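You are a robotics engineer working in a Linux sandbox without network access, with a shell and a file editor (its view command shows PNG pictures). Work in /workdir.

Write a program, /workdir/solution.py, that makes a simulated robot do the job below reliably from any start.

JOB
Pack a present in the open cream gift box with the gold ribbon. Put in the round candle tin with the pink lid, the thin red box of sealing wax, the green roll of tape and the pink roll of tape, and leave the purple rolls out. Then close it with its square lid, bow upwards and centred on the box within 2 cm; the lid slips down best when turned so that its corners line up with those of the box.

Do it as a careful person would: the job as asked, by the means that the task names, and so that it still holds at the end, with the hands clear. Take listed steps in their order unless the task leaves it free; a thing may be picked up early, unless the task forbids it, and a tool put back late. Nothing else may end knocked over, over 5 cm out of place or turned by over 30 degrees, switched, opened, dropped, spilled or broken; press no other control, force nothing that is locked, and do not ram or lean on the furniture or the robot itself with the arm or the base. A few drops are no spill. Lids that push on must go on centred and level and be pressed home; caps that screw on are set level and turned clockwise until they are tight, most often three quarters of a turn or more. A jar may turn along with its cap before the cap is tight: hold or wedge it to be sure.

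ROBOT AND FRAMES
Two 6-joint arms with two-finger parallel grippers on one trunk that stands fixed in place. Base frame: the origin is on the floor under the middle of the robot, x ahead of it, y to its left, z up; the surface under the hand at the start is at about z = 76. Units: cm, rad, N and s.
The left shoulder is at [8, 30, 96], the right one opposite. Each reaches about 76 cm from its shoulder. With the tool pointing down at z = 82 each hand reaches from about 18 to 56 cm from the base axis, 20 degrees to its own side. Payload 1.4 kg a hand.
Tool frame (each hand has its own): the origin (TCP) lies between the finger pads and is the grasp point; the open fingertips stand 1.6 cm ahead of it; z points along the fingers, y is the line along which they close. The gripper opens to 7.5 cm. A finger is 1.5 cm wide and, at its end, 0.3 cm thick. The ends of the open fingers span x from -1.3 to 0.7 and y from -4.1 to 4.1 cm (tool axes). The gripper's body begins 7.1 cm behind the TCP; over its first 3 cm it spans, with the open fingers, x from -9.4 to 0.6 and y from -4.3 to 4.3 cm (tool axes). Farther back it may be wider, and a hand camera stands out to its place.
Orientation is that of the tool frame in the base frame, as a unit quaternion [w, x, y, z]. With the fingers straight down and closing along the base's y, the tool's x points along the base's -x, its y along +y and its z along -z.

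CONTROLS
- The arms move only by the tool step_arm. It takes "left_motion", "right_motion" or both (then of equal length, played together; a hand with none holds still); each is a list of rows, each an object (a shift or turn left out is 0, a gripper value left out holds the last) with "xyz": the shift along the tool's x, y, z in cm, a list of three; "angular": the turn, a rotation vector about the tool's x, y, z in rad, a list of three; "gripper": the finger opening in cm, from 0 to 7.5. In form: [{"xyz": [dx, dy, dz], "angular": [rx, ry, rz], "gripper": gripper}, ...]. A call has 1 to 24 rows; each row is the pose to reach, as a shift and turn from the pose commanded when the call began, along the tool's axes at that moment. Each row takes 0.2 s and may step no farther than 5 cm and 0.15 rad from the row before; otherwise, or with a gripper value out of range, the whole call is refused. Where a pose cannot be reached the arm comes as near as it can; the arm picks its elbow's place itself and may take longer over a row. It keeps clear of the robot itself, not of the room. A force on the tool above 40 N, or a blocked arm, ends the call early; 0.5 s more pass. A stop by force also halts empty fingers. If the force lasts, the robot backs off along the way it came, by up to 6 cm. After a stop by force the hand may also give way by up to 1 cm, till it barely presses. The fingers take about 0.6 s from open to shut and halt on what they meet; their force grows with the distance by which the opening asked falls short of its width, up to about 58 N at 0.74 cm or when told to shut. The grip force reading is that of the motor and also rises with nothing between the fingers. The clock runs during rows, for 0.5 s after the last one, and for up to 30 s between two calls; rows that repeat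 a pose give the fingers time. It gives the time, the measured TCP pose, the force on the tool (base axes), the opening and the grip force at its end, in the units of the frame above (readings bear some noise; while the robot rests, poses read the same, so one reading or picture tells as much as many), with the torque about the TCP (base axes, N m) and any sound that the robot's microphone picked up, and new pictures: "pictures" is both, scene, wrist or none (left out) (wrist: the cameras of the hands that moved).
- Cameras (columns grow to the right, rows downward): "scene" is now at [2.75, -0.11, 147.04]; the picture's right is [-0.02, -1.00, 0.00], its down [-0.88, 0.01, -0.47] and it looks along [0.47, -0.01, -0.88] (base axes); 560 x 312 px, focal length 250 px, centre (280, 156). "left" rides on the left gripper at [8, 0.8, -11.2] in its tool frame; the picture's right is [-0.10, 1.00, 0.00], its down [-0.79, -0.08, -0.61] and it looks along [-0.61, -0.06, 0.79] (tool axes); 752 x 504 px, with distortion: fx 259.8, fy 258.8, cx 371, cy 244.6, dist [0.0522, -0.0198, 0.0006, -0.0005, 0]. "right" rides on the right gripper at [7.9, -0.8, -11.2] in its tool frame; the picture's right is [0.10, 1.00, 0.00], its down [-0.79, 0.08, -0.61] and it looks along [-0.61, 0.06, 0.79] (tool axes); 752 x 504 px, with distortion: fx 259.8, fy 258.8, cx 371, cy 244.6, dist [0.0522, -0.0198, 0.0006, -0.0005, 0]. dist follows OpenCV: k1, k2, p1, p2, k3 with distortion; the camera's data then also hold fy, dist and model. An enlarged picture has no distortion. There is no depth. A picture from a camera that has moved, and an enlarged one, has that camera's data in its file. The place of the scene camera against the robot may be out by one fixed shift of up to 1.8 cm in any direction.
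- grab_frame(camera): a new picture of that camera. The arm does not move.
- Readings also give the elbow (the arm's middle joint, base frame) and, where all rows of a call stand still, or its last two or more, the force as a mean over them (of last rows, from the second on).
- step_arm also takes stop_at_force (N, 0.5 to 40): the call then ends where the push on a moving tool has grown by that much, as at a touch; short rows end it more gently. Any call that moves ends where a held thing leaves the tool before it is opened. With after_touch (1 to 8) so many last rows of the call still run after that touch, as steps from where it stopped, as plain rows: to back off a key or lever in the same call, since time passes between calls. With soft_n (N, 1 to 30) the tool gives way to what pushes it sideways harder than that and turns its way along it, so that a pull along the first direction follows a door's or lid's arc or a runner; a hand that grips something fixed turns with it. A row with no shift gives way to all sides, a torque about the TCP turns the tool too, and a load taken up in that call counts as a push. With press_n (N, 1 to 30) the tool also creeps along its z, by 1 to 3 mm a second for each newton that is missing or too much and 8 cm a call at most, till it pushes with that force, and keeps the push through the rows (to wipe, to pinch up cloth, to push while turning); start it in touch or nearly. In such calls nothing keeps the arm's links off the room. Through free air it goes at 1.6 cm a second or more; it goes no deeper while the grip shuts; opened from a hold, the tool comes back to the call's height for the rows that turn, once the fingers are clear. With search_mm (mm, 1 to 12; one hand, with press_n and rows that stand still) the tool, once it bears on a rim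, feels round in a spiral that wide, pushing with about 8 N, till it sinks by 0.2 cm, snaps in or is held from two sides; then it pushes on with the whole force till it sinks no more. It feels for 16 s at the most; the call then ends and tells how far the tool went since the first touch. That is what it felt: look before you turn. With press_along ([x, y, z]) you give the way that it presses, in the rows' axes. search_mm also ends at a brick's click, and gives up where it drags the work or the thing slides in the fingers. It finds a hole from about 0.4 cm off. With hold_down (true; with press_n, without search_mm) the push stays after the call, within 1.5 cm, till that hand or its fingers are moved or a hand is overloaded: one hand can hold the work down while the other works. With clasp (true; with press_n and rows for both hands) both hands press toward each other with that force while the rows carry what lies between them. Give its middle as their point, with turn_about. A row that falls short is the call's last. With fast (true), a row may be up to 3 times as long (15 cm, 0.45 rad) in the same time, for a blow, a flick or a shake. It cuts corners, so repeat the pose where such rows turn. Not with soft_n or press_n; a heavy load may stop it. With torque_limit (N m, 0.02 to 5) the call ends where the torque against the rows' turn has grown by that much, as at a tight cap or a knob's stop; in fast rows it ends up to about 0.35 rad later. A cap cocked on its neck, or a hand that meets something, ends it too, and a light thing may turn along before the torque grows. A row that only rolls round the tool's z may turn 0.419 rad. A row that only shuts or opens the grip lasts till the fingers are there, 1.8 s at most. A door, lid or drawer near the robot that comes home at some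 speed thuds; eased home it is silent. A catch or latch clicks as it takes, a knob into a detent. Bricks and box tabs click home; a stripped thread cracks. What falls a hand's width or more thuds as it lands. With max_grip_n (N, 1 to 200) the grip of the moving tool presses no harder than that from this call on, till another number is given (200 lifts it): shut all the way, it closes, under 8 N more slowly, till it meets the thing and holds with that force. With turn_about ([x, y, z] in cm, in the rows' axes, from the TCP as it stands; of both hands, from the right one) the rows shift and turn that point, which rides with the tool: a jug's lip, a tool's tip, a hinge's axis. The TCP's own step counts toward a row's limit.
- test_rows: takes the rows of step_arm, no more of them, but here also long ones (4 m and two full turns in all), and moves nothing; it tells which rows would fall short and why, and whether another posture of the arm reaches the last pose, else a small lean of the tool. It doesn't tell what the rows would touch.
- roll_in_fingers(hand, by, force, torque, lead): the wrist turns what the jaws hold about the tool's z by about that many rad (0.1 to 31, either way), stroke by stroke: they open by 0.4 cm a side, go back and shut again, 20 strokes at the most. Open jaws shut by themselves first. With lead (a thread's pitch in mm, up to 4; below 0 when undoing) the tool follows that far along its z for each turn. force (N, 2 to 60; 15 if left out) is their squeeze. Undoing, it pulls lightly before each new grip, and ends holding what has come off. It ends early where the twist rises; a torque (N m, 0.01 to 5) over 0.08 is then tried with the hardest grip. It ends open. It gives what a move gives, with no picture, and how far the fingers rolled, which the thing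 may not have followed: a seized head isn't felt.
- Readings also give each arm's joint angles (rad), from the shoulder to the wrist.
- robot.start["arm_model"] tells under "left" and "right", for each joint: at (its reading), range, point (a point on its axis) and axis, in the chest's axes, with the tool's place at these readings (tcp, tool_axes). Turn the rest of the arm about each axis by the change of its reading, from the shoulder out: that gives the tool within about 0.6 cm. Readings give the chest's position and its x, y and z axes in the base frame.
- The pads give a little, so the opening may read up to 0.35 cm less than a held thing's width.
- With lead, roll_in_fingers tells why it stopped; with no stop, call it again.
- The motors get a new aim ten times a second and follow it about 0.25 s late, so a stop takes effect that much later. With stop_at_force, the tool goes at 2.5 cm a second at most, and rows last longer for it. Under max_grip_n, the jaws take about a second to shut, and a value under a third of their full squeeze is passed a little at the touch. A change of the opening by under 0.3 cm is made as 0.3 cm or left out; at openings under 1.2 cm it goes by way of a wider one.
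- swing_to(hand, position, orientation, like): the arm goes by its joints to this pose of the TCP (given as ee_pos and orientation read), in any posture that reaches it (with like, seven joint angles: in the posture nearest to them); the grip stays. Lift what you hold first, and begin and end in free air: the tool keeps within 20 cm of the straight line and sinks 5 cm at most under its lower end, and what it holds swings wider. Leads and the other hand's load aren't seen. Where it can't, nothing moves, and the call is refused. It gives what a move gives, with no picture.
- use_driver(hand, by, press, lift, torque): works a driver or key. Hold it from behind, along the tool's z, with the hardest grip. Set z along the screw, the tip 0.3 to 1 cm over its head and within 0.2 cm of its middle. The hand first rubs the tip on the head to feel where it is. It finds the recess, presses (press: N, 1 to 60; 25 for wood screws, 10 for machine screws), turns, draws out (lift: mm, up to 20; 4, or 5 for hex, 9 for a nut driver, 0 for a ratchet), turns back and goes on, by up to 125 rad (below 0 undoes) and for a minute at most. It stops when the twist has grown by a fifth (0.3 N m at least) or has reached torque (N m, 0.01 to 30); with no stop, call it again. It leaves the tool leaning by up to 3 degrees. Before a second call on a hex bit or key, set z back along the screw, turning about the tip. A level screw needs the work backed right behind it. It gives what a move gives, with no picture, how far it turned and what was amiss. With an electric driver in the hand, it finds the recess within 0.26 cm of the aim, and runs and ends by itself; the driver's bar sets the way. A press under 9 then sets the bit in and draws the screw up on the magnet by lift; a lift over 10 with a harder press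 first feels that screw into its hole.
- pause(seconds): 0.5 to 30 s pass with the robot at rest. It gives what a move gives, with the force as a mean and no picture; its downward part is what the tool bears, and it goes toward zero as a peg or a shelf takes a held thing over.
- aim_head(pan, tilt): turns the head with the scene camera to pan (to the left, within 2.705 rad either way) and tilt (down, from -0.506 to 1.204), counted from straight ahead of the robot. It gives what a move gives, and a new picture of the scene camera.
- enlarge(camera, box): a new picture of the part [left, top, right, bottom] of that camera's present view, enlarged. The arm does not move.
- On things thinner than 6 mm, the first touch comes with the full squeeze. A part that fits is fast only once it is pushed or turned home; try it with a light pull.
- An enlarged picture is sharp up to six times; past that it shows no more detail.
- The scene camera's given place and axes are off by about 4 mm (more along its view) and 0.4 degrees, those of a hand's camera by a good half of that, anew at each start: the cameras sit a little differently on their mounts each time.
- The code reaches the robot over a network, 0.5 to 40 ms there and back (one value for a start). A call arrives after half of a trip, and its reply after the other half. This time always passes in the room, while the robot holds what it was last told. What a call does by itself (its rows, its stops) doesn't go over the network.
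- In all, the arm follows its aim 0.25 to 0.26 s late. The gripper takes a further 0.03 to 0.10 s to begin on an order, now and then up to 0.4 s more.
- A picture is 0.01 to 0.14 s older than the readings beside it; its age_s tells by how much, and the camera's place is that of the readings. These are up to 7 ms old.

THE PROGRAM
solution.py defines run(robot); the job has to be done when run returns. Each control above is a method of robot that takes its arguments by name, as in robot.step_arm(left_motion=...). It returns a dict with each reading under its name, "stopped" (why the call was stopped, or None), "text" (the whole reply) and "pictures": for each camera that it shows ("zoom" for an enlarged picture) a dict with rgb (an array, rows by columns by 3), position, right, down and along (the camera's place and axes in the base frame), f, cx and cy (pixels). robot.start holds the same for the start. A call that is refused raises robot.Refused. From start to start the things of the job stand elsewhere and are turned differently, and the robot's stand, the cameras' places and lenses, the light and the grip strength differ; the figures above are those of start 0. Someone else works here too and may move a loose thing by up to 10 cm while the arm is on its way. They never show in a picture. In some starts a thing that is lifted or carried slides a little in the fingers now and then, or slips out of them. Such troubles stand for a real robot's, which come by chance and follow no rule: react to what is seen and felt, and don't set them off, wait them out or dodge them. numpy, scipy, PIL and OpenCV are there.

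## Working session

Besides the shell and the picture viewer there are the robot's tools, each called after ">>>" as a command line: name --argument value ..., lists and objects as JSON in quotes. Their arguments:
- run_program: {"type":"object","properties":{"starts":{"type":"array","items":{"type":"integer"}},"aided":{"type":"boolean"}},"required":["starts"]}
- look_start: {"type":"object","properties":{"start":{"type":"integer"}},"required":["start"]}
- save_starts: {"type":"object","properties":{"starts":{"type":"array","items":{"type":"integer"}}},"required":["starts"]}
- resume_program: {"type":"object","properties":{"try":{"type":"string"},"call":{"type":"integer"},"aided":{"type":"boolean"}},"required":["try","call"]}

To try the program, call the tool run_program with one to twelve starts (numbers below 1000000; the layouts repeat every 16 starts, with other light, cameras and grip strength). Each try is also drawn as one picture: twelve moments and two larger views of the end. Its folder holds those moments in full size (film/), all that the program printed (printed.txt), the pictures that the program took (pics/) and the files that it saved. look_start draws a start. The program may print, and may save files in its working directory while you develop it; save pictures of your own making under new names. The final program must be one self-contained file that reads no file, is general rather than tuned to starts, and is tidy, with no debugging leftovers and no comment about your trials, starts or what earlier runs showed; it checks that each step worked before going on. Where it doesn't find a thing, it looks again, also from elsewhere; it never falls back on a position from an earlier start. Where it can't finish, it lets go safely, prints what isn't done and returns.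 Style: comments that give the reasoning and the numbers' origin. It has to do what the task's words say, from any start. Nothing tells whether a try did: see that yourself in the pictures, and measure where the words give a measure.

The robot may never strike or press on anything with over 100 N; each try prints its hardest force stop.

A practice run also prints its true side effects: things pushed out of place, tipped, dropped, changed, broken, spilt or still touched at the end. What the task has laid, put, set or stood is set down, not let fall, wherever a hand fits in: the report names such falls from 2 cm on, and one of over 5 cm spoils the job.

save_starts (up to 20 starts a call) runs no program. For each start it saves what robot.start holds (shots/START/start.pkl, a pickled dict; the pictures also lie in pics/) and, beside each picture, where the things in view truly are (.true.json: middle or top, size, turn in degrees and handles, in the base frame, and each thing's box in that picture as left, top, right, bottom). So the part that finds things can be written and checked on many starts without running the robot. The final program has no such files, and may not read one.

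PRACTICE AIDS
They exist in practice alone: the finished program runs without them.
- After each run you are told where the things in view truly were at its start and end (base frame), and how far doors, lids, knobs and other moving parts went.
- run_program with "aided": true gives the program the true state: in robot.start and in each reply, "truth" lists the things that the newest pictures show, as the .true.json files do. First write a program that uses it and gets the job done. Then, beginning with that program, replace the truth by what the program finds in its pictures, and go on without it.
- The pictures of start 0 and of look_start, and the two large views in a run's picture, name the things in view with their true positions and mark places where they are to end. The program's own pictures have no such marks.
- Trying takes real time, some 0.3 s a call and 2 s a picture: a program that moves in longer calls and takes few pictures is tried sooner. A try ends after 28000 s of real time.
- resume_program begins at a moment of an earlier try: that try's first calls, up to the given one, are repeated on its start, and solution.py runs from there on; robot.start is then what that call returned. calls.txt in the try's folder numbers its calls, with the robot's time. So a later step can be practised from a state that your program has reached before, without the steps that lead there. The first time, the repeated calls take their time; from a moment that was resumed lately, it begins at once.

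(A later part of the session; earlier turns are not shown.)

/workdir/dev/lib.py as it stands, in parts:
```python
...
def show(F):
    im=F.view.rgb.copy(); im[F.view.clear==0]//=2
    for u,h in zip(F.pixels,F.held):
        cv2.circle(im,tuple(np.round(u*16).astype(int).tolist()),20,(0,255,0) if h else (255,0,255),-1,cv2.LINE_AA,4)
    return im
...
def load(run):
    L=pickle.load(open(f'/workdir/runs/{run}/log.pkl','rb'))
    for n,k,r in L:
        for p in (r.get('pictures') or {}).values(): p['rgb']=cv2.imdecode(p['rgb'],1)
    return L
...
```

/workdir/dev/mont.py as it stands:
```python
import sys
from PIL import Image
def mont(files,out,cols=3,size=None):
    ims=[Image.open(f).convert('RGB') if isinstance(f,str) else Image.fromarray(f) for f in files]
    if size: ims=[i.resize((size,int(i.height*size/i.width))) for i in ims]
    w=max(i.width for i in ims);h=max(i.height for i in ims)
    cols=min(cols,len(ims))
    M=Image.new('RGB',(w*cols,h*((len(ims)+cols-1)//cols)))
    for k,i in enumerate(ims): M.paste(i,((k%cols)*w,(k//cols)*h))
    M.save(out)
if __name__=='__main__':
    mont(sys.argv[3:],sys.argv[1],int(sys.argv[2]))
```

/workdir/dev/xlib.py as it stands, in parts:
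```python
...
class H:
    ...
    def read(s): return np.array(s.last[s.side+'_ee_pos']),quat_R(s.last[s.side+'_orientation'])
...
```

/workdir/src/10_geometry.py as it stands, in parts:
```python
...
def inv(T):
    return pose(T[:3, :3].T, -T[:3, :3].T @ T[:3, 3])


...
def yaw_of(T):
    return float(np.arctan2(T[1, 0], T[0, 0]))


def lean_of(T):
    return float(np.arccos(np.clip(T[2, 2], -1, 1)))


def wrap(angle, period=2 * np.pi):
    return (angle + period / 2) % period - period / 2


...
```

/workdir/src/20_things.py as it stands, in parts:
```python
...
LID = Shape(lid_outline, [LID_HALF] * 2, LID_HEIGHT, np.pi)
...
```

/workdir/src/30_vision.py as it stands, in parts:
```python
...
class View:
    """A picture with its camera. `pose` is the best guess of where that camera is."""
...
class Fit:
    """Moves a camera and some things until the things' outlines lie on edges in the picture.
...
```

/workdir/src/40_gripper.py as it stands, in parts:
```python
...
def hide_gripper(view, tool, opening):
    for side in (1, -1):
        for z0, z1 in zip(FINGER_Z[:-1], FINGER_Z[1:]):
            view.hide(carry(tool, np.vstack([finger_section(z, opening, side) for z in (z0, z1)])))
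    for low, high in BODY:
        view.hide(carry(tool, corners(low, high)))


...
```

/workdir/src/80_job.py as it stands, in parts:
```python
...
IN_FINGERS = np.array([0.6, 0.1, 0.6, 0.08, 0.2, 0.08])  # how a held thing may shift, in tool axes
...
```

View /tmp/a.png

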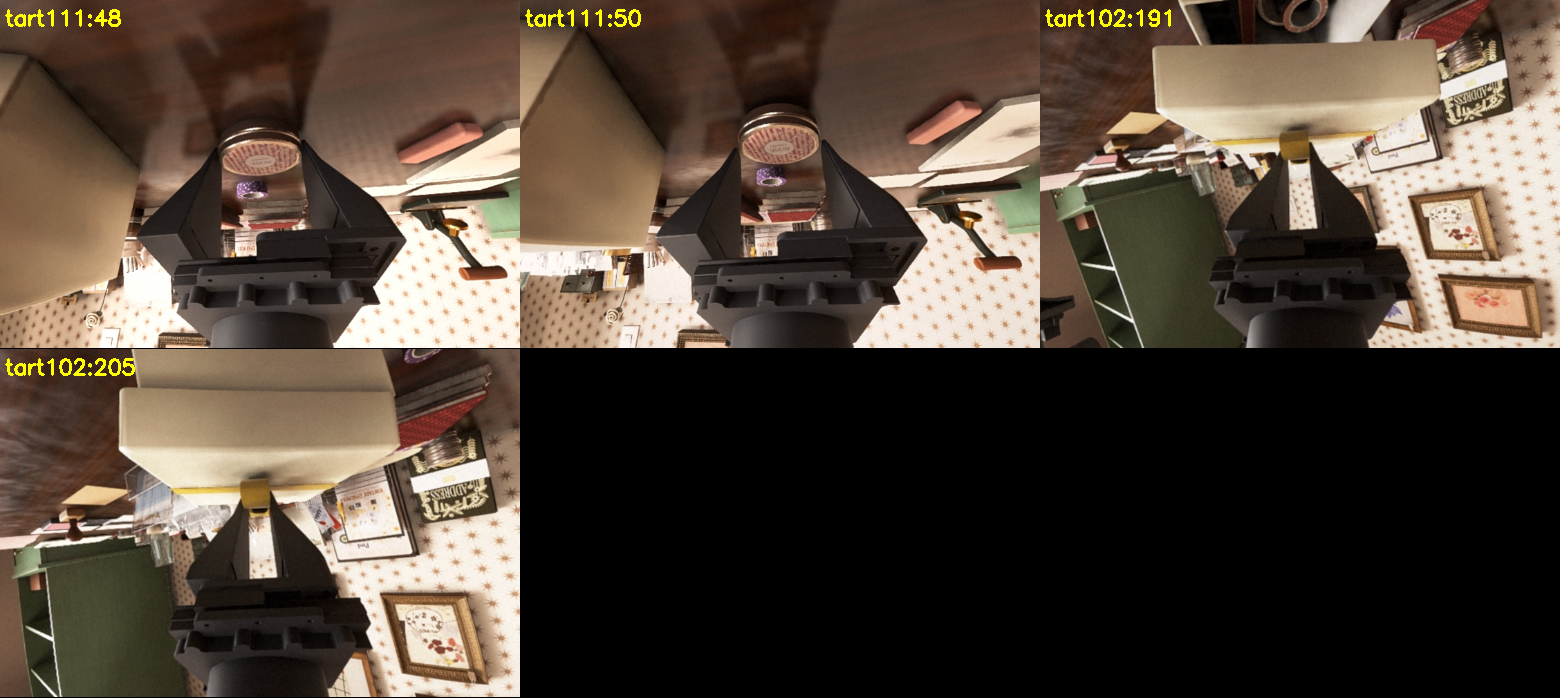

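```bash
cd /workdir && cat > dev/lh.py <<'E'
"""lh.py NNN..: in-hand lid pictures -> /tmp/lid.pkl"""
exec(open('/workdir/dev/lib.py').read())
out=[]
for a in sys.argv[1:]:
  for d in sorted(glob.glob('/workdir/runs/'+a+'*')):
    L=pickle.load(open(d+'/log.pkl','rb')); i=-1; seq=[]
    for n,k,r in L:
        if n!='note':
            i+=1
            if n=='grab_frame': rr=r
            continue
        if 'hold' in k and k['hold'][0]=='lid':
            name,side,grip,cam,tool,op=k['hold']; p=dict(rr['pictures'][side]); p['rgb']=cv2.imdecode(p['rgb'],1)
            t=[t for t in rr.get('truth') or [] if t['name']=='box lid']
            if t: seq.append((i,p,grip,cam,tool,op,t[0]))
    if seq: out.append((d[-12:],seq))
pickle.dump(out,open('/tmp/lid.pkl','wb')); print(len(out))
E
python3 dev/lh.py 020 021 022
cat > dev/lh2.py <<'E'
exec(open('/workdir/dev/lib.py').read())
S=pickle.load(open('/tmp/lid.pkl','rb'))
def mk(p,cam,op):
    v=View(p); v.pose=cam; hide_gripper(v,np.eye(4),op); return v
def err(T,t): return np.degrees(wrap(yaw_of(T)-np.radians(t['yaw']),np.pi)),np.degrees(lean_of(T))-t['tilt']
def test(verbose=True,spread=None):
  E=[];ims=[]
  for run,seq in S:
    g=seq[0][2]; line='%s t%2.0f'%(run,np.degrees(np.arccos(-g[2,2]))); g0=g
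    for i,p,_,cam,tool,op,t in seq[:3]:
        v=mk(p,cam,op); f=max((Fit(v,[(LID,inv(g),IN_FINGERS if spread is None else spread)],reach=r) for r in (.4,1.5)),key=merit)
        if f.support[0]>.6: g=inv(f.poses[0])
        line+=' | s%.2f raw %4.1f %4.1f fit %4.1f %4.1f'%(f.support[0],*err(tool@inv(g0),t),*err(tool@inv(g),t)); E.append((*err(tool@inv(g0),t),*err(tool@inv(g),t)))
        if f.support[0]<.75 and len(ims)<6 and i==seq[1][0]: ims.append(show(f)[:300,130:620])
    if verbose: print(line)
  print('rms',np.sqrt((np.array(E)**2).mean(0)),'max',np.abs(E).max(0))
  if ims:
    while len(ims)%3: ims.append(ims[0]*0)
    cv2.imwrite('/tmp/a.png',np.vstack([np.hstack(ims[i:i+3]) for i in range(0,len(ims),3)])[...,::-1])
if __name__=='__main__': test()
E
python3 dev/lh2.py
```

```text
31
/020_start10 t30 | s0.91 raw  1.4  0.5 fit -0.3  0.3 | s0.92 raw  3.3  0.5 fit  0.0  0.3 | s0.74 raw  3.0  0.6 fit -0.5 -0.3
/020_start12 t20 | s0.91 raw  2.0  0.7 fit  0.2  0.4 | s0.90 raw  3.1  0.7 fit  0.0  0.2 | s0.87 raw  1.6 -0.7 fit -0.8 -0.2
/020_start13 t30 | s0.84 raw  1.0  0.3 fit -0.0  0.3 | s0.86 raw  1.9 -0.1 fit -0.1 -0.5 | s0.91 raw  5.2 -0.1 fit  0.5 -0.3
/020_start14 t50 | s0.84 raw  5.7  0.5 fit  0.2  0.0 | s0.83 raw  5.7  0.2 fit  0.1 -0.3 | s0.86 raw  6.2 -0.5 fit  0.3 -0.1
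/020_start15 t40 | s0.92 raw  1.4  0.3 fit  0.3  0.3 | s0.93 raw  3.4  0.3 fit  0.2  0.3 | s0.92 raw  4.1  0.5 fit  0.8  0.0
/020_start17 t40 | s0.61 raw  2.2  0.3 fit  0.2  0.4 | s0.62 raw  2.3 -0.7 fit  0.2 -0.2 | s0.87 raw  2.8 -0.0 fit  0.4  0.4
/020_start19 t30 | s0.68 raw -0.0  0.2 fit  0.1  0.8 | s0.66 raw  0.1  0.4 fit  0.4  0.9 | s0.91 raw  0.5  0.2 fit  0.9  0.3
/020_start20 t30 | s0.63 raw  1.6  0.4 fit  0.3  0.4 | s0.65 raw  3.7 -1.1 fit -0.1 -0.6 | s0.78 raw  4.3  0.2 fit  0.2 -0.2
/020_start21 t40 | s0.94 raw  6.3  0.8 fit  0.1  0.4 | s0.90 raw  6.3 -0.2 fit -0.3 -0.3 | s0.75 raw  6.6 -0.1 fit -0.1 -0.0
/020_start25 t50 | s0.86 raw  6.0  0.1 fit -0.3  0.2 | s0.85 raw  5.9  0.1 fit -0.5  0.2 | s0.60 raw  6.5  0.2 fit  0.3  0.3
021_start100 t30 | s0.62 raw  0.7  0.4 fit  0.2  0.5 | s0.61 raw  0.7  0.5 fit  0.1  0.7 | s0.80 raw  1.0  0.1 fit  0.5 -0.0
021_start101 t40 | s0.94 raw  5.4  0.3 fit  0.1  0.2 | s0.91 raw  6.3  0.4 fit  0.5  0.4 | s0.73 raw  7.8  2.4 fit  0.4  0.2
021_start103 t10 | s0.94 raw  0.5  0.7 fit  0.4  0.6 | s0.92 raw  0.6  0.7 fit  0.4  0.5 | s0.79 raw  0.1  0.9 fit -0.1  0.3
021_start104 t10 | s0.92 raw  1.5  0.4 fit  0.1  0.1 | s0.91 raw  2.4  0.2 fit  0.7  0.1 | s0.76 raw  0.5 -0.4 fit  0.9  0.0
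021_start105 t50 | s0.86 raw  4.4  0.2 fit -0.1  0.3 | s0.88 raw  5.3  0.4 fit  0.4  0.5 | s0.64 raw  4.7 -0.2 fit -0.3 -0.3
021_start106 t30 | s0.91 raw  1.8  0.4 fit  0.1  0.1 | s0.90 raw  1.7 -0.6 fit  0.0 -0.3 | s0.73 raw  1.9  0.2 fit  0.1  0.0
021_start107 t40 | s0.80 raw  5.3  0.1 fit -0.5  0.8 | s0.78 raw  5.3 -0.6 fit -0.6 -0.2 | s0.64 raw  6.0 -0.5 fit  0.3  0.3
021_start108 t20 | s0.92 raw  6.3  0.3 fit  0.8  0.4 | s0.92 raw  6.4  0.4 fit  0.9  0.5 | s0.80 raw  5.2 -0.3 fit -0.1 -0.3
/021_start11 t40 | s0.80 raw  0.1  1.2 fit  0.0  0.8 | s0.78 raw  0.1 -0.3 fit  0.0 -0.3 | s0.76 raw  0.7  0.2 fit  0.5  0.3
/021_start13 t30 | s0.89 raw  4.6  0.2 fit -0.3  0.5 | s0.88 raw  4.5  0.1 fit -0.4  0.6 | s0.90 raw  7.2  0.5 fit -0.2 -0.3
/021_start24 t20 | s0.82 raw  0.3  0.1 fit -0.4  0.2 | s0.85 raw  0.2  0.5 fit -0.4  0.4 | s0.91 raw  0.1 -0.5 fit -0.5 -0.5
022_start102 t50 | s0.61 raw  7.5  0.3 fit -0.3  0.9 | s0.69 raw  7.5 -0.0 fit -5.3  6.5 | s0.52 raw  8.0  0.1 fit -5.8 -1.3
022_start108 t30 | s0.91 raw  1.8  0.2 fit  0.6  0.3 | s0.90 raw  1.8 -0.3 fit  0.7 -0.2 | s0.78 raw  1.5  0.5 fit  0.5  0.5
022_start109 t30 | s0.91 raw  2.0  0.3 fit -0.4  0.4 | s0.91 raw  2.0  0.7 fit -0.5  0.6 | s0.91 raw  4.3 -0.5 fit  0.2 -0.4
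022_start110 t50 | s0.84 raw  6.7  0.2 fit  0.1  0.1 | s0.81 raw  6.8 -0.4 fit  0.1 -0.4 | s0.88 raw -0.9 -3.3 fit  0.2  0.5
022_start111 t40 | s0.90 raw  3.9  0.3 fit -0.5  0.2 | s0.94 raw  4.9  0.4 fit  0.0  0.1 | s0.93 raw  5.0  0.2 fit  0.1 -0.2
022_start112 t30 | s0.88 raw  4.8  0.4 fit  0.1  0.1 | s0.87 raw  1.8 -1.5 fit -0.2 -0.3 | s0.78 raw  1.7 -1.1 fit -0.4 -0.1
022_start113 t40 | s0.62 raw  2.0  0.6 fit  0.8  0.4 | s0.63 raw  2.0  0.6 fit  0.6  0.5 | s0.90 raw  1.9  0.0 fit  0.2 -0.0
022_start114 t40 | s0.84 raw  5.7  0.4 fit -0.4  1.1 | s0.84 raw  5.8  0.4 fit -0.4  0.5 | s0.79 raw  6.7 -0.4 fit  0.2 -0.2
022_start115 t20 | s0.80 raw  1.8  0.5 fit -0.1  0.5 | s0.79 raw  1.8  0.1 fit -0.1  0.1 | s0.81 raw  2.0 -0.6 fit  0.1 -0.2
022_start116 t30 | s0.63 raw  0.5  0.2 fit  0.2  0.5 | s0.62 raw  0.6 -0.6 fit  0.2 -0.2 | s0.79 raw  0.4 -0.1 fit  0.0 -0.0
rms [4.07 0.64 0.9  0.79] max [8.05 3.34 5.84 6.45]
```

View /tmp/a.png

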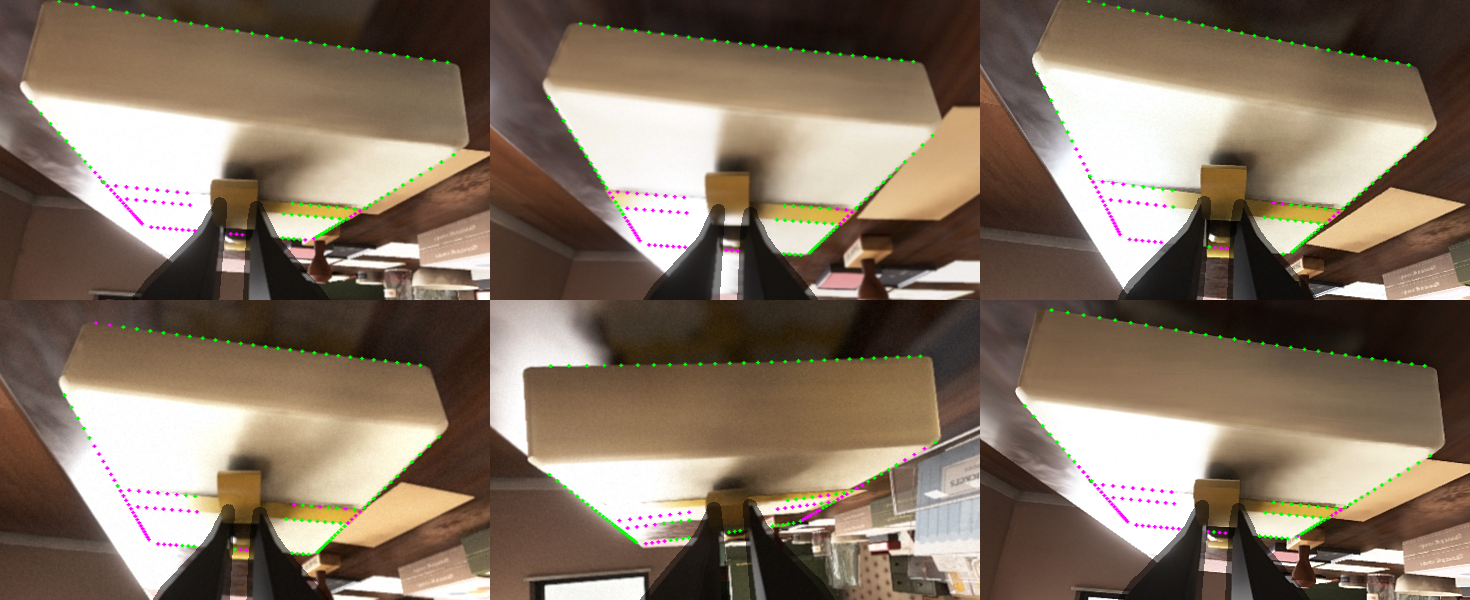

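```bash
cd /workdir && ls && wc -l src/*.py && cat dev/build.sh
```

```text
__pycache__
dev
keep
pics
runs
shots
solution.py
src
start0
tab.py
    7 src/00_head.py
  135 src/10_geometry.py
  117 src/20_things.py
  217 src/30_vision.py
   91 src/40_gripper.py
  239 src/50_hand.py
  181 src/60_plan.py
  159 src/70_world.py
  452 src/80_job.py
 1598 total
#!/bin/bash
# build.sh [experiment files]: dev build with logging
cd /workdir; cat src/*.py "$@" dev/spy.py > solution.py; python3 -m py_compile solution.py
```

```bash
cd /workdir && cat src/00_head.py src/10_geometry.py src/20_things.py
```

```text
"""Pack a present."""
import contextlib
import copy

import cv2
import numpy as np
from scipy.spatial.transform import Rotation


# ---------------------------------------------------------------------------
# Geometry. A pose is a 4 x 4 matrix; lengths are in cm, angles in rad.
# ---------------------------------------------------------------------------

X, Y, Z = np.eye(3)
DOWN = np.diag([-1.0, 1.0, -1.0])  # tool axes, fingers down, camera toward the robot


def turn(vector):
    return Rotation.from_rotvec(vector).as_matrix()


def pose(rotation=np.eye(3), position=(0, 0, 0)):
    rotation, position = np.asarray(rotation), np.asarray(position)
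    T = np.zeros(np.broadcast_shapes(rotation.shape[:-2], position.shape[:-1]) + (4, 4))
    T[..., :3, :3], T[..., :3, 3], T[..., 3, 3] = rotation, position, 1
    return T


def inv(T):
    return pose(T[:3, :3].T, -T[:3, :3].T @ T[:3, 3])


def carry(T, points):
    """Points moved by one pose, or by each of a stack of poses."""
    if T.ndim == 3:
        return points @ T[:, :3, :3].swapaxes(1, 2) + T[:, None, :3, 3]
    return np.asarray(points, float) @ T[:3, :3].T + T[:3, 3]


def shifted(T, shift):
    return pose(T[..., :3, :3], T[..., :3, 3] + shift)


def nudge(step, pivot):
    """The rigid motion that turns by step[3:] about pivot and shifts by step[:3]."""
    R = turn(step[3:])
    return pose(R, pivot - R @ pivot + step[:3])


def difference(A, B):
    """The shift and turn, in base axes, that take pose B to pose A."""
    return np.r_[A[:3, 3] - B[:3, 3], Rotation.from_matrix(A[:3, :3] @ B[:3, :3].T).as_rotvec()]


def between(A, B, share):
    return nudge(share * difference(B, A), A[:3, 3]) @ A


def upright(x, y, z, yaw=0.0):
    return pose(turn(yaw * Z), (x, y, z))


def yaw_of(T):
    return float(np.arctan2(T[1, 0], T[0, 0]))


def lean_of(T):
    return float(np.arccos(np.clip(T[2, 2], -1, 1)))


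def wrap(angle, period=2 * np.pi):
    return (angle + period / 2) % period - period / 2


def tool_axes(heading, tilt, roll=0.0):
    """Fingers leaning by tilt from straight down toward heading, and by roll to their side."""
    return turn(heading * Z) @ turn(roll * X) @ turn(-tilt * Y) @ DOWN


class Chain:
    """One arm's kinematics: a yaw joint, three parallel pitch joints and a two-axis wrist."""

    def __init__(self, start, side):
        model = start["arm_model"][side]
        chest = pose(np.transpose(start["chest axes"]), start["chest position"])
        real = np.linalg.norm(model["axis"], axis=1) > 0.5  # one listed joint is a dummy
        self.zero = np.array(model["at"])[real]
        self.limits = np.array(model["range"])[real]
        self.points = carry(chest, np.array(model["point"])[real])
        axes = np.array(model["axis"])[real] @ chest[:3, :3].T
        self.axes = axes / np.linalg.norm(axes, axis=1)[:, None]
        tool = Rotation.from_matrix(np.transpose(model["tool_axes"])).as_matrix()
        self.tool = chest @ pose(tool, model["tcp"])
        # Take as reference the posture whose last axis lies in the arm's plane:
        # from there the wrist's three turns are plain Euler angles.
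        pitch, yaw, roll = self.axes[3:]
        angle = -np.arctan((roll @ pitch) / (np.cross(yaw, roll) @ pitch))
        square = nudge(np.r_[0, 0, 0, angle * yaw], self.points[4])
        self.zero[4] += angle
        self.tool = square @ self.tool
        self.points[5], self.axes[5] = carry(square, self.points[5]), square[:3, :3] @ roll
        self.wrist = self.points[5] + self.axes[5] * ((self.points[4] - self.points[5]) @ self.axes[5])
        self.base = self.points[0]

    def forward(self, q):
        T = np.eye(4)
        for angle, axis, point in zip(q - self.zero, self.axes, self.points):
            T = T @ nudge(np.r_[0, 0, 0, angle * axis], point)
        return T @ self.tool

    def inverse(self, T):
        """Joint angles (elbow up) for one pose or a stack, and the reach left over in cm."""
        stack = T.reshape(-1, 4, 4) @ inv(self.tool)
        pitch, yaw, roll = self.axes[3:]
        ahead = np.cross(pitch, Z)

        def planar(points):  # place in the arm's plane, as a complex number
            return (points - self.base) @ ahead + 1j * points[..., 2]

        wrist = stack[:, :3, :3] @ self.wrist + stack[:, :3, 3] - self.base
        azimuth = np.arctan2(wrist @ pitch, wrist @ ahead)
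        frame = np.c_[pitch, yaw, np.cross(pitch, yaw)]
        rest = frame.T @ turn(-azimuth[:, None] * Z) @ stack[:, :3, :3] @ frame
        total = np.arctan2(-rest[:, 1, 2], rest[:, 2, 2])
        side = np.arcsin(np.clip(rest[:, 0, 2], -1, 1))
        spin = np.arctan2(-rest[:, 0, 1], rest[:, 0, 0]) * np.sign(roll @ frame[:, 2])
        shoulder, elbow, hinge = planar(self.points[1:4])
        upper, fore = elbow - shoulder, hinge - elbow
        span = (np.hypot(wrist[:, 0], wrist[:, 1]) + 1j * (wrist[:, 2] + self.base[2])
                - (planar(self.wrist) - hinge) * np.exp(-1j * total) - shoulder)
        a, b, c = abs(upper), abs(fore), np.abs(span)
        bend = np.arccos(np.clip((c * c - a * a - b * b) / (2 * a * b), -1, 1))
        first = np.angle(upper * (a + b * np.exp(-1j * bend)) / span)
        second = bend - np.angle(upper / fore)
        q = self.zero + np.c_[azimuth * self.axes[0, 2], first, second,
                              total - first - second, side, spin]
        spare = a + b - c
        return (q, spare) if T.ndim == 3 else (q[0], spare[0])

    def margin(self, q):
        """How far the joint nearest to one of its ends is from it."""
        return np.minimum(q - self.limits[:, 0], self.limits[:, 1] - q).min(axis=-1)


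# ---------------------------------------------------------------------------
# The things. Each has its origin in the middle of its underside. Sizes were
# measured in calibrated pictures and are good to about half a millimetre.
# ---------------------------------------------------------------------------

DESK = 76.0
BOX_HALF, BOX_HEIGHT, BOX_WALL, BOX_FLOOR = 6.54, 9.7, 0.17, 0.38
LID_HALF, LID_HEIGHT, LID_ROUNDING, RIBBON_HALF, KNOT_TOP = 6.96, 3.08, 0.35, 0.87, 5.2
LID_DEPTH = 2.6  # how far the lid slips down over the box
TIN_RADIUS, TIN_HEIGHT = 3.35, 1.8
TAPE_RADIUS, TAPE_BORE, TAPE_HEIGHT = 2.2, 1.44, 1.52
WAX_THICK, WAX_LONG, WAX_WIDE = 1.44, 10.84, 4.62
SIDES = np.array([X, Y, -X, -Y])


def edge(start, end, bright, spacing=0.5, trim=0.3):
    """Samples of a straight edge: rows of point, tangent and the way to its brighter side."""
    length = np.linalg.norm(end - start)
    tangent = (end - start) / length
    at = np.linspace(trim, length - trim, max(2, int(length / spacing)))[:, None]
    return np.c_[start + at * tangent, np.tile(np.r_[tangent, bright], (len(at), 1))]


def circle(radius, height, outward, count):
    angle = np.arange(count) * 2 * np.pi / count
    spoke = np.c_[np.cos(angle), np.sin(angle), 0 * angle]
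    return np.c_[radius * spoke + height * Z, np.cross(Z, spoke), outward * spoke]


def box_outline(eye):
    """The box's silhouette, and the near rims, which are brighter than the shaded inside."""
    h, top, edges = BOX_HALF, BOX_HEIGHT * Z, []
    for n, t in zip(SIDES, np.roll(SIDES, -1, 0)):
        faces_eye = eye @ n > h
        if faces_eye:
            inner = (h - BOX_WALL) * n + top
            edges += [edge(inner - h * t, inner + h * t, n), edge(h * (n - t), h * (n + t), Z)]
        else:
            edges.append(edge(h * (n - t) + top, h * (n + t) + top, -n))
        if faces_eye != (eye @ t > h):
            edges.append(edge(h * (n + t), h * (n + t) + top, -t if faces_eye else -n))
    return np.vstack(edges)


def lid_outline(eye):
    """The lid's silhouette and the ribbon, which runs along its y; the bow's loops lie along x."""
    h, r, edges = LID_HALF, LID_ROUNDING, []
    for n, t in zip(SIDES, np.roll(SIDES, -1, 0)):
        if eye @ n > h:
            middle, inward = h * n, Z
        else:  # the line of sight grazes the rounded upper edge
            core = (h - r) * n + (LID_HEIGHT - r) * Z
            inward = (eye - core) @ n * Z - (eye - core) @ Z * n
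            inward /= np.linalg.norm(inward)
            middle = core - r * inward
        edges.append(edge(middle - h * t, middle + h * t, inward, trim=0.7))
    for n in (X, -X):
        for t in (Y, -Y):
            foot = RIBBON_HALF * n + LID_HEIGHT * Z
            edges.append(edge(foot + 2.5 * t, foot + (h - r) * t, n))
    return np.vstack(edges)


def tin_outline(eye):
    """The bright metal ring round the label, just inside the lid's rolled edge."""
    return circle(TIN_RADIUS - 0.1, TIN_HEIGHT - 0.08, -1, 48)


def tape_outline(eye):
    return np.vstack([circle(TAPE_RADIUS, TAPE_HEIGHT, -1, 32), circle(TAPE_BORE, TAPE_HEIGHT, 1, 20)])


def wax_outline(width, height):
    """The upper face of the wax box, whose length is along x: its 0.15 cm wide gold border."""
    half = np.array([WAX_LONG, width, 0]) / 2
    edges = [edge(half * (n - t) + height * Z, half * (n + t) + height * Z, -n, spacing)
             for n, t, spacing in zip(SIDES, np.roll(SIDES, -1, 0), [0.12, 0.5] * 2)]
    edges += [edge(half * (n - X) - 0.15 * n + height * Z, half * (n + X) - 0.15 * n + height * Z, n, 1.0, 0.6)
              for n in (Y, -Y) if width < height]
    return lambda eye: np.vstack(edges)


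def gap(out, up):
    """Signed distance from a prism, given those from its sides and from its top."""
    return np.where((out > 0) & (up > 0), np.hypot(out, up), np.maximum(out, up))


class Shape:
    """half: half the length and width; period: the turn after which it looks the same (0: round)."""

    def __init__(self, outline, half, height, period):
        self.outline, self.half, self.height, self.period = outline, np.array(half), height, period
        if period:
            foot = np.vstack([np.linspace(n - t, n + t, 6)[:-1] * [*half, 0]
                              for n, t in zip(SIDES, np.roll(SIDES, -1, 0))])
        else:
            foot = circle(half[0], 0, 1, 16)[:, :3]
        self.foot, self.hull = foot, np.vstack([foot, foot + height * Z])

    def outside(self, points):
        """Signed distance from the footprint to points given in the shape's own frame."""
        if self.period:
            return gap(np.abs(points[..., 0]) - self.half[0], np.abs(points[..., 1]) - self.half[1])
        return np.hypot(points[..., 0], points[..., 1]) - self.half[0]

    def distance(self, points):
        return gap(self.outside(points), points[..., 2] - self.height)


BOX = Shape(box_outline, [BOX_HALF] * 2, BOX_HEIGHT, np.pi / 2)
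LID = Shape(lid_outline, [LID_HALF] * 2, LID_HEIGHT, np.pi)
TIN = Shape(tin_outline, [TIN_RADIUS] * 2, TIN_HEIGHT, 0)
TAPE = Shape(tape_outline, [TAPE_RADIUS] * 2, TAPE_HEIGHT, 0)
WAX = Shape(wax_outline(WAX_THICK, WAX_WIDE), [WAX_LONG / 2, WAX_THICK / 2], WAX_WIDE, np.pi)
WAX_FLAT = Shape(wax_outline(WAX_WIDE, WAX_THICK), [WAX_LONG / 2, WAX_WIDE / 2], WAX_THICK, np.pi)
```

```bash
cd /workdir && cat src/30_vision.py
```

```text
# ---------------------------------------------------------------------------
# Seeing: search a picture for a shape's outline, then fit the outline closely.
# ---------------------------------------------------------------------------

# An edge counts for less where it is darker on the side that should be brighter, as happens
# before the window's glare on the desk, or in the box.
REVERSED = 0.5


class View:
    """A picture with its camera. `pose` is the best guess of where that camera is."""

    def __init__(self, picture):
        self.picture, self.rgb = picture, picture["rgb"]
        axes = np.c_[picture["right"], picture["down"], picture["along"]]
        self.given = pose(Rotation.from_matrix(axes).as_matrix(), picture["position"])
        self.pose, self.pivot = self.given, self.given[:3, 3]
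        self.focal = np.array([picture["f"], picture.get("fy", picture["f"])])
        self.centre = np.array([picture["cx"], picture["cy"]]) - 0.5  # in array indices
        self.lens = picture.get("dist")
        self.tone = cv2.GaussianBlur(self.rgb.astype(np.float32).mean(2) / 255, (0, 0), 0.7)
        self.clear = np.ones(self.tone.shape, np.uint8)  # 0 where the robot hides the view
        # How far a thing found on the desk may be from where the search put it.
        self.on_desk = np.array([1.0, 1.0, 0.15, 0.004, 0.004, 0.2])

    def project(self, points, camera=None):
        local = carry(inv(self.pose if camera is None else camera), points)
        depth = np.maximum(local[..., 2], 0.3)
        x, y = local[..., 0] / depth, local[..., 1] / depth
        if self.lens is not None:
            k1, k2, p1, p2, k3 = self.lens
            r2 = np.minimum(x * x + y * y, 3.2)  # the polynomial folds back outside the picture
            k = 1 + k1 * r2 + k2 * r2 ** 2 + k3 * r2 ** 3
            x, y = (x * k + 2 * p1 * x * y + p2 * (r2 + 2 * x * x),
                    y * k + p1 * (r2 + 2 * y * y) + 2 * p2 * x * y)
        pixels = np.stack([x, y], -1) * self.focal + self.centre
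        pixels[local[..., 2] < 0.3] = -1e4
        return np.clip(pixels, -1e4, 1e4)

    @staticmethod
    def sample(image, pixels, border=cv2.BORDER_REPLICATE):
        grid = pixels.astype(np.float32)
        values = cv2.remap(image, grid if grid.ndim == 3 else grid[None], None,
                           cv2.INTER_LINEAR, borderMode=border)
        return values if grid.ndim == 3 else values[0]

    def shows(self, pixels):
        return self.sample(self.clear, pixels, cv2.BORDER_CONSTANT) > 0

    def hide(self, points):
        """Mask the convex solid with these corners, and 3 pixels round it."""
        points = np.vstack([points, (points[:, None] + points[None]).reshape(-1, 3) / 2])
        pixels = self.project(points)
        pixels = pixels[np.abs(pixels).max(1) < 9e3]
        if len(pixels) > 2:
            hull = cv2.convexHull(np.round(pixels).astype(np.int32))
            cv2.fillConvexPoly(self.clear, hull, 0)
            cv2.polylines(self.clear, [hull], True, 0, 7)

    def through(self, corners):
        """A copy that shows only what is seen through an opening with these corners."""
        view, window = copy.copy(self), np.zeros_like(self.clear)
        cv2.fillConvexPoly(window, cv2.convexHull(np.round(self.project(corners)).astype(np.int32)), 1)
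        view.clear = self.clear * window
        return view

    def colours(self, points):
        """The colours at those of the points that are in view."""
        pixels = self.project(points)
        return self.sample(self.rgb, pixels)[self.shows(pixels)].astype(float)


def outline_of(shape, T, eye):
    rows = shape.outline(carry(inv(T), eye))
    return carry(T, rows[:, :3]), rows[:, 3:6] @ T[:3, :3].T, rows[:, 6:] @ T[:3, :3].T


def across(project, points, tangents, brighter):
    """Where edge samples fall under a projection, and the unit normals to their brighter side."""
    at = project(points)
    along = project(points + 0.05 * tangents) - at
    normals = np.c_[-along[:, 1], along[:, 0]]
    normals /= np.linalg.norm(normals, axis=1)[:, None] + 1e-9
    flip = ((project(points + 0.05 * brighter) - at) * normals).sum(1) < 0
    return at, np.where(flip[:, None], -normals, normals)


def search(view, shape, low, high, floor, count=5):
    """The likeliest upright poses of a shape that stands at height `floor` between two corners.

    The picture is warped onto the plane of the shape's top, where its outline keeps its size.
    Lower edges still shift with the viewing angle, so the outline is made anew for each tile.
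    """
    cell = 0.3 if shape.half.min() > 5 else 0.15
    tile, ways, height, eye = round(4.5 / cell) * 2, 16, floor + shape.height, view.pose[:3, 3]
    if eye[2] < height + 1:
        return []
    border = int((np.hypot(*shape.half) + 10) / cell) if shape is BOX or shape is LID else int(6 / cell)
    tiles = np.ceil((np.asarray(high) - low) / cell / tile).astype(int)
    origin = (np.asarray(low) + high) / 2 - (tiles * tile / 2 + border) * cell
    gx, gy = np.meshgrid(*(origin[k] + cell * np.arange(tiles[k] * tile + 2 * border) for k in (0, 1)))
    pixels = view.project(np.dstack([gx, gy, np.full_like(gx, height)]))
    visible = cv2.erode(view.shows(pixels).astype(np.uint8), None).astype(np.float32)
    tone = cv2.GaussianBlur(np.log(view.sample(view.tone, pixels) + 0.1), (0, 0), 0.6)
    dx, dy = (cv2.Sobel(tone, cv2.CV_32F, *order) / 4 for order in ((1, 0), (0, 1)))
    response = []
    for angle in np.arange(ways) * 2 * np.pi / ways:
        c, s = np.float32(np.cos(angle)), np.float32(np.sin(angle))
        rise = dx * c + dy * s
        step = np.tanh(np.maximum(np.abs(rise) - np.abs(dx * s - dy * c), 0) / 0.2)
        response.append(cv2.blur(cv2.dilate(step * np.where(rise > 0, visible, REVERSED * visible), None), (3, 3)))
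    windows = np.lib.stride_tricks.sliding_window_view(np.array(response + [visible]), (tile, tile), (1, 2))

    def on_plane(points):
        drop = np.maximum(eye[2] - points[:, 2:], 0.5)
        return (eye[:2] + (points[:, :2] - eye[:2]) * (eye[2] - height) / drop - origin) / cell

    # Between two tried turns the shape's far end moves by about three cells.
    turns = max(1, round(shape.period * shape.half.max() / cell / 3))
    found = []
    for i, j in np.ndindex(*tiles):
        corner = border + tile * np.array([i, j])
        middle = origin + (corner + tile // 2) * cell
        if not windows[-1, corner[1], corner[0]].any():
            continue
        for yaw in np.arange(turns) * shape.period / turns:
            at, normals = across(on_plane, *outline_of(shape, upright(*middle, floor, yaw), eye))
            at = np.round(at).astype(int) - tile // 2
            u, v = np.clip(at, 0, np.array(windows.shape[2:0:-1]) - 1).T
            way = np.round(np.arctan2(normals[:, 1], normals[:, 0]) / (2 * np.pi) * ways).astype(int) % ways
            score = windows[way, v, u].sum(0) / np.maximum(windows[-1, v, u].sum(0), 0.6 * len(u))
            row, column = np.unravel_index(score.argmax(), score.shape)
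            found.append((score[row, column], *(origin + (corner + (column, row)) * cell), yaw))
    best = []
    for score, x, y, yaw in sorted(found, reverse=True):
        if score < 0.25 or len(best) == count:
            break
        if all(np.hypot(x - T[0, 3], y - T[1, 3]) > 2
               or shape.period and abs(wrap(yaw - yaw_of(T), shape.period)) > 0.3 for T in best):
            best.append(upright(x, y, floor, yaw))
    return best


class Fit:
    """Moves a camera and some things until the things' outlines lie on edges in the picture.

    `things` lists (shape, pose, spread); a spread is how far (3 shifts, 3 turns) the pose may
    be off. The camera's `doubt` is the covariance of such a step about the view's pivot, and
    `camera` a pose to start from. `reach` is how far, in cm, edges are looked for at first.
    """

    def __init__(self, view, things, doubt=None, camera=None, reach=0.5):
        self.view, self.things, self.pivot = view, things, view.pivot
        self.prior = np.diag(1 / np.concatenate([np.full(6, 1e-5)] + [t[2] for t in things]) ** 2)
        if doubt is not None:
            self.prior[:6, :6] = np.linalg.inv(doubt)
        self.step = np.zeros(len(self.prior))
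        if camera is not None:
            self.step[:6] = difference(camera @ inv(view.pose) @ pose(position=self.pivot),
                                       pose(position=self.pivot))
        self.update()
        scale = view.focal[0] / np.linalg.norm(things[0][1][:3, 3] - view.pose[:3, 3])  # pixels per cm
        reach, self.tolerance = reach * scale, np.clip(0.1 * scale, 1.5, 2.5)
        for pixels in [reach * 0.6 ** k for k in range(8) if reach * 0.6 ** k > 3.5] + [3, 3]:
            self.improve(pixels)

    def update(self):
        self.camera = nudge(self.step[:6], self.pivot) @ self.view.pose
        self.poses = [nudge(step, T[:3, 3]) @ T
                      for (_, T, _), step in zip(self.things, self.step[6:].reshape(-1, 6))]

    def improve(self, reach):
        view = self.view
        outlines = [outline_of(t[0], T, self.camera[:3, 3]) for t, T in zip(self.things, self.poses)]
        owner = np.concatenate([np.full(len(o[0]), k) for k, o in enumerate(outlines)])
        points, tangents, brighter = map(np.vstack, zip(*outlines))
        at, normals = across(lambda p: view.project(p, self.camera), points, tangents, brighter)
        shown = view.shows(at)
        # Candidate edges: peaks of the step in brightness along each normal, to a fraction of a pixel.
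        offsets = np.arange(-reach, reach + 0.01, 0.5)
        line = at[:, None] + offsets[:, None] * normals[:, None]
        ahead, behind = (view.sample(view.tone, line + s * normals[:, None]) for s in (1, -1))
        rise = (ahead - behind) * view.shows(line) * shown[:, None]
        rise = np.maximum(rise, -REVERSED * rise)
        before, here, after = rise[:, :-2], rise[:, 1:-1], rise[:, 2:]
        contrast = here / ((ahead + behind)[:, 1:-1] / 2 + 0.1)
        strength = np.tanh(contrast / 0.3) * ((here > before) & (here >= after) & (contrast > 0.04))
        peak = offsets[1:-1] + 0.25 * np.clip(
            (before - after) / np.minimum(before - 2 * here + after, -1e-6), -1, 1)
        # How each sample moves along its normal with each unknown.
        slope = np.stack([((view.project(points + 0.02 * axis, self.camera) - at) * normals).sum(1) / 0.02
                          for axis in np.eye(3)], 1) * shown[:, None]
        J = np.zeros((len(at), len(self.step)))
        J[:, :6] = -np.c_[slope, np.cross(points - self.pivot - self.step[:3], slope)]
        for k, T in enumerate(self.poses):
            own = owner == k
            J[own, 6 + 6 * k:12 + 6 * k] = np.c_[slope[own], np.cross(points[own] - T[:3, 3], slope[own])]
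        # Reweighted least squares, the tolerance shrinking so that stray edges drop out.
        change, rows = np.zeros(len(self.step)), np.arange(len(at))
        for width in np.maximum(np.repeat([0.6, 0.45, 0.33, 0.25, 0.2], 2) * reach, 1.0):
            miss = peak - (J @ change)[:, None]
            liking = strength * np.exp(-0.5 * (miss / width) ** 2)
            pick = liking.argmax(1)
            weight = liking[rows, pick] / (2 * width) ** 2  # neighbours err alike: count each as a quarter
            information = J.T @ (J * weight[:, None]) + self.prior
            change = np.linalg.solve(information, J.T @ (weight * peak[rows, pick]) - self.prior @ self.step)
        self.step = self.step + change
        self.update()
        self.covariance = np.linalg.inv(information)
        held = (np.abs(miss[rows, pick]) < self.tolerance) & (strength[rows, pick] > 0.2)
        self.pixels, self.held = at[shown], held[shown]
        # For each thing: the share of its outline in view, and the share of that which lies on edges.
        self.shown = np.array([shown[owner == k].mean() for k in range(len(self.things))])
        self.support = np.array([held[owner == k].mean() for k in range(len(self.things))])
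        self.support /= np.maximum(self.shown, 1e-6)
```

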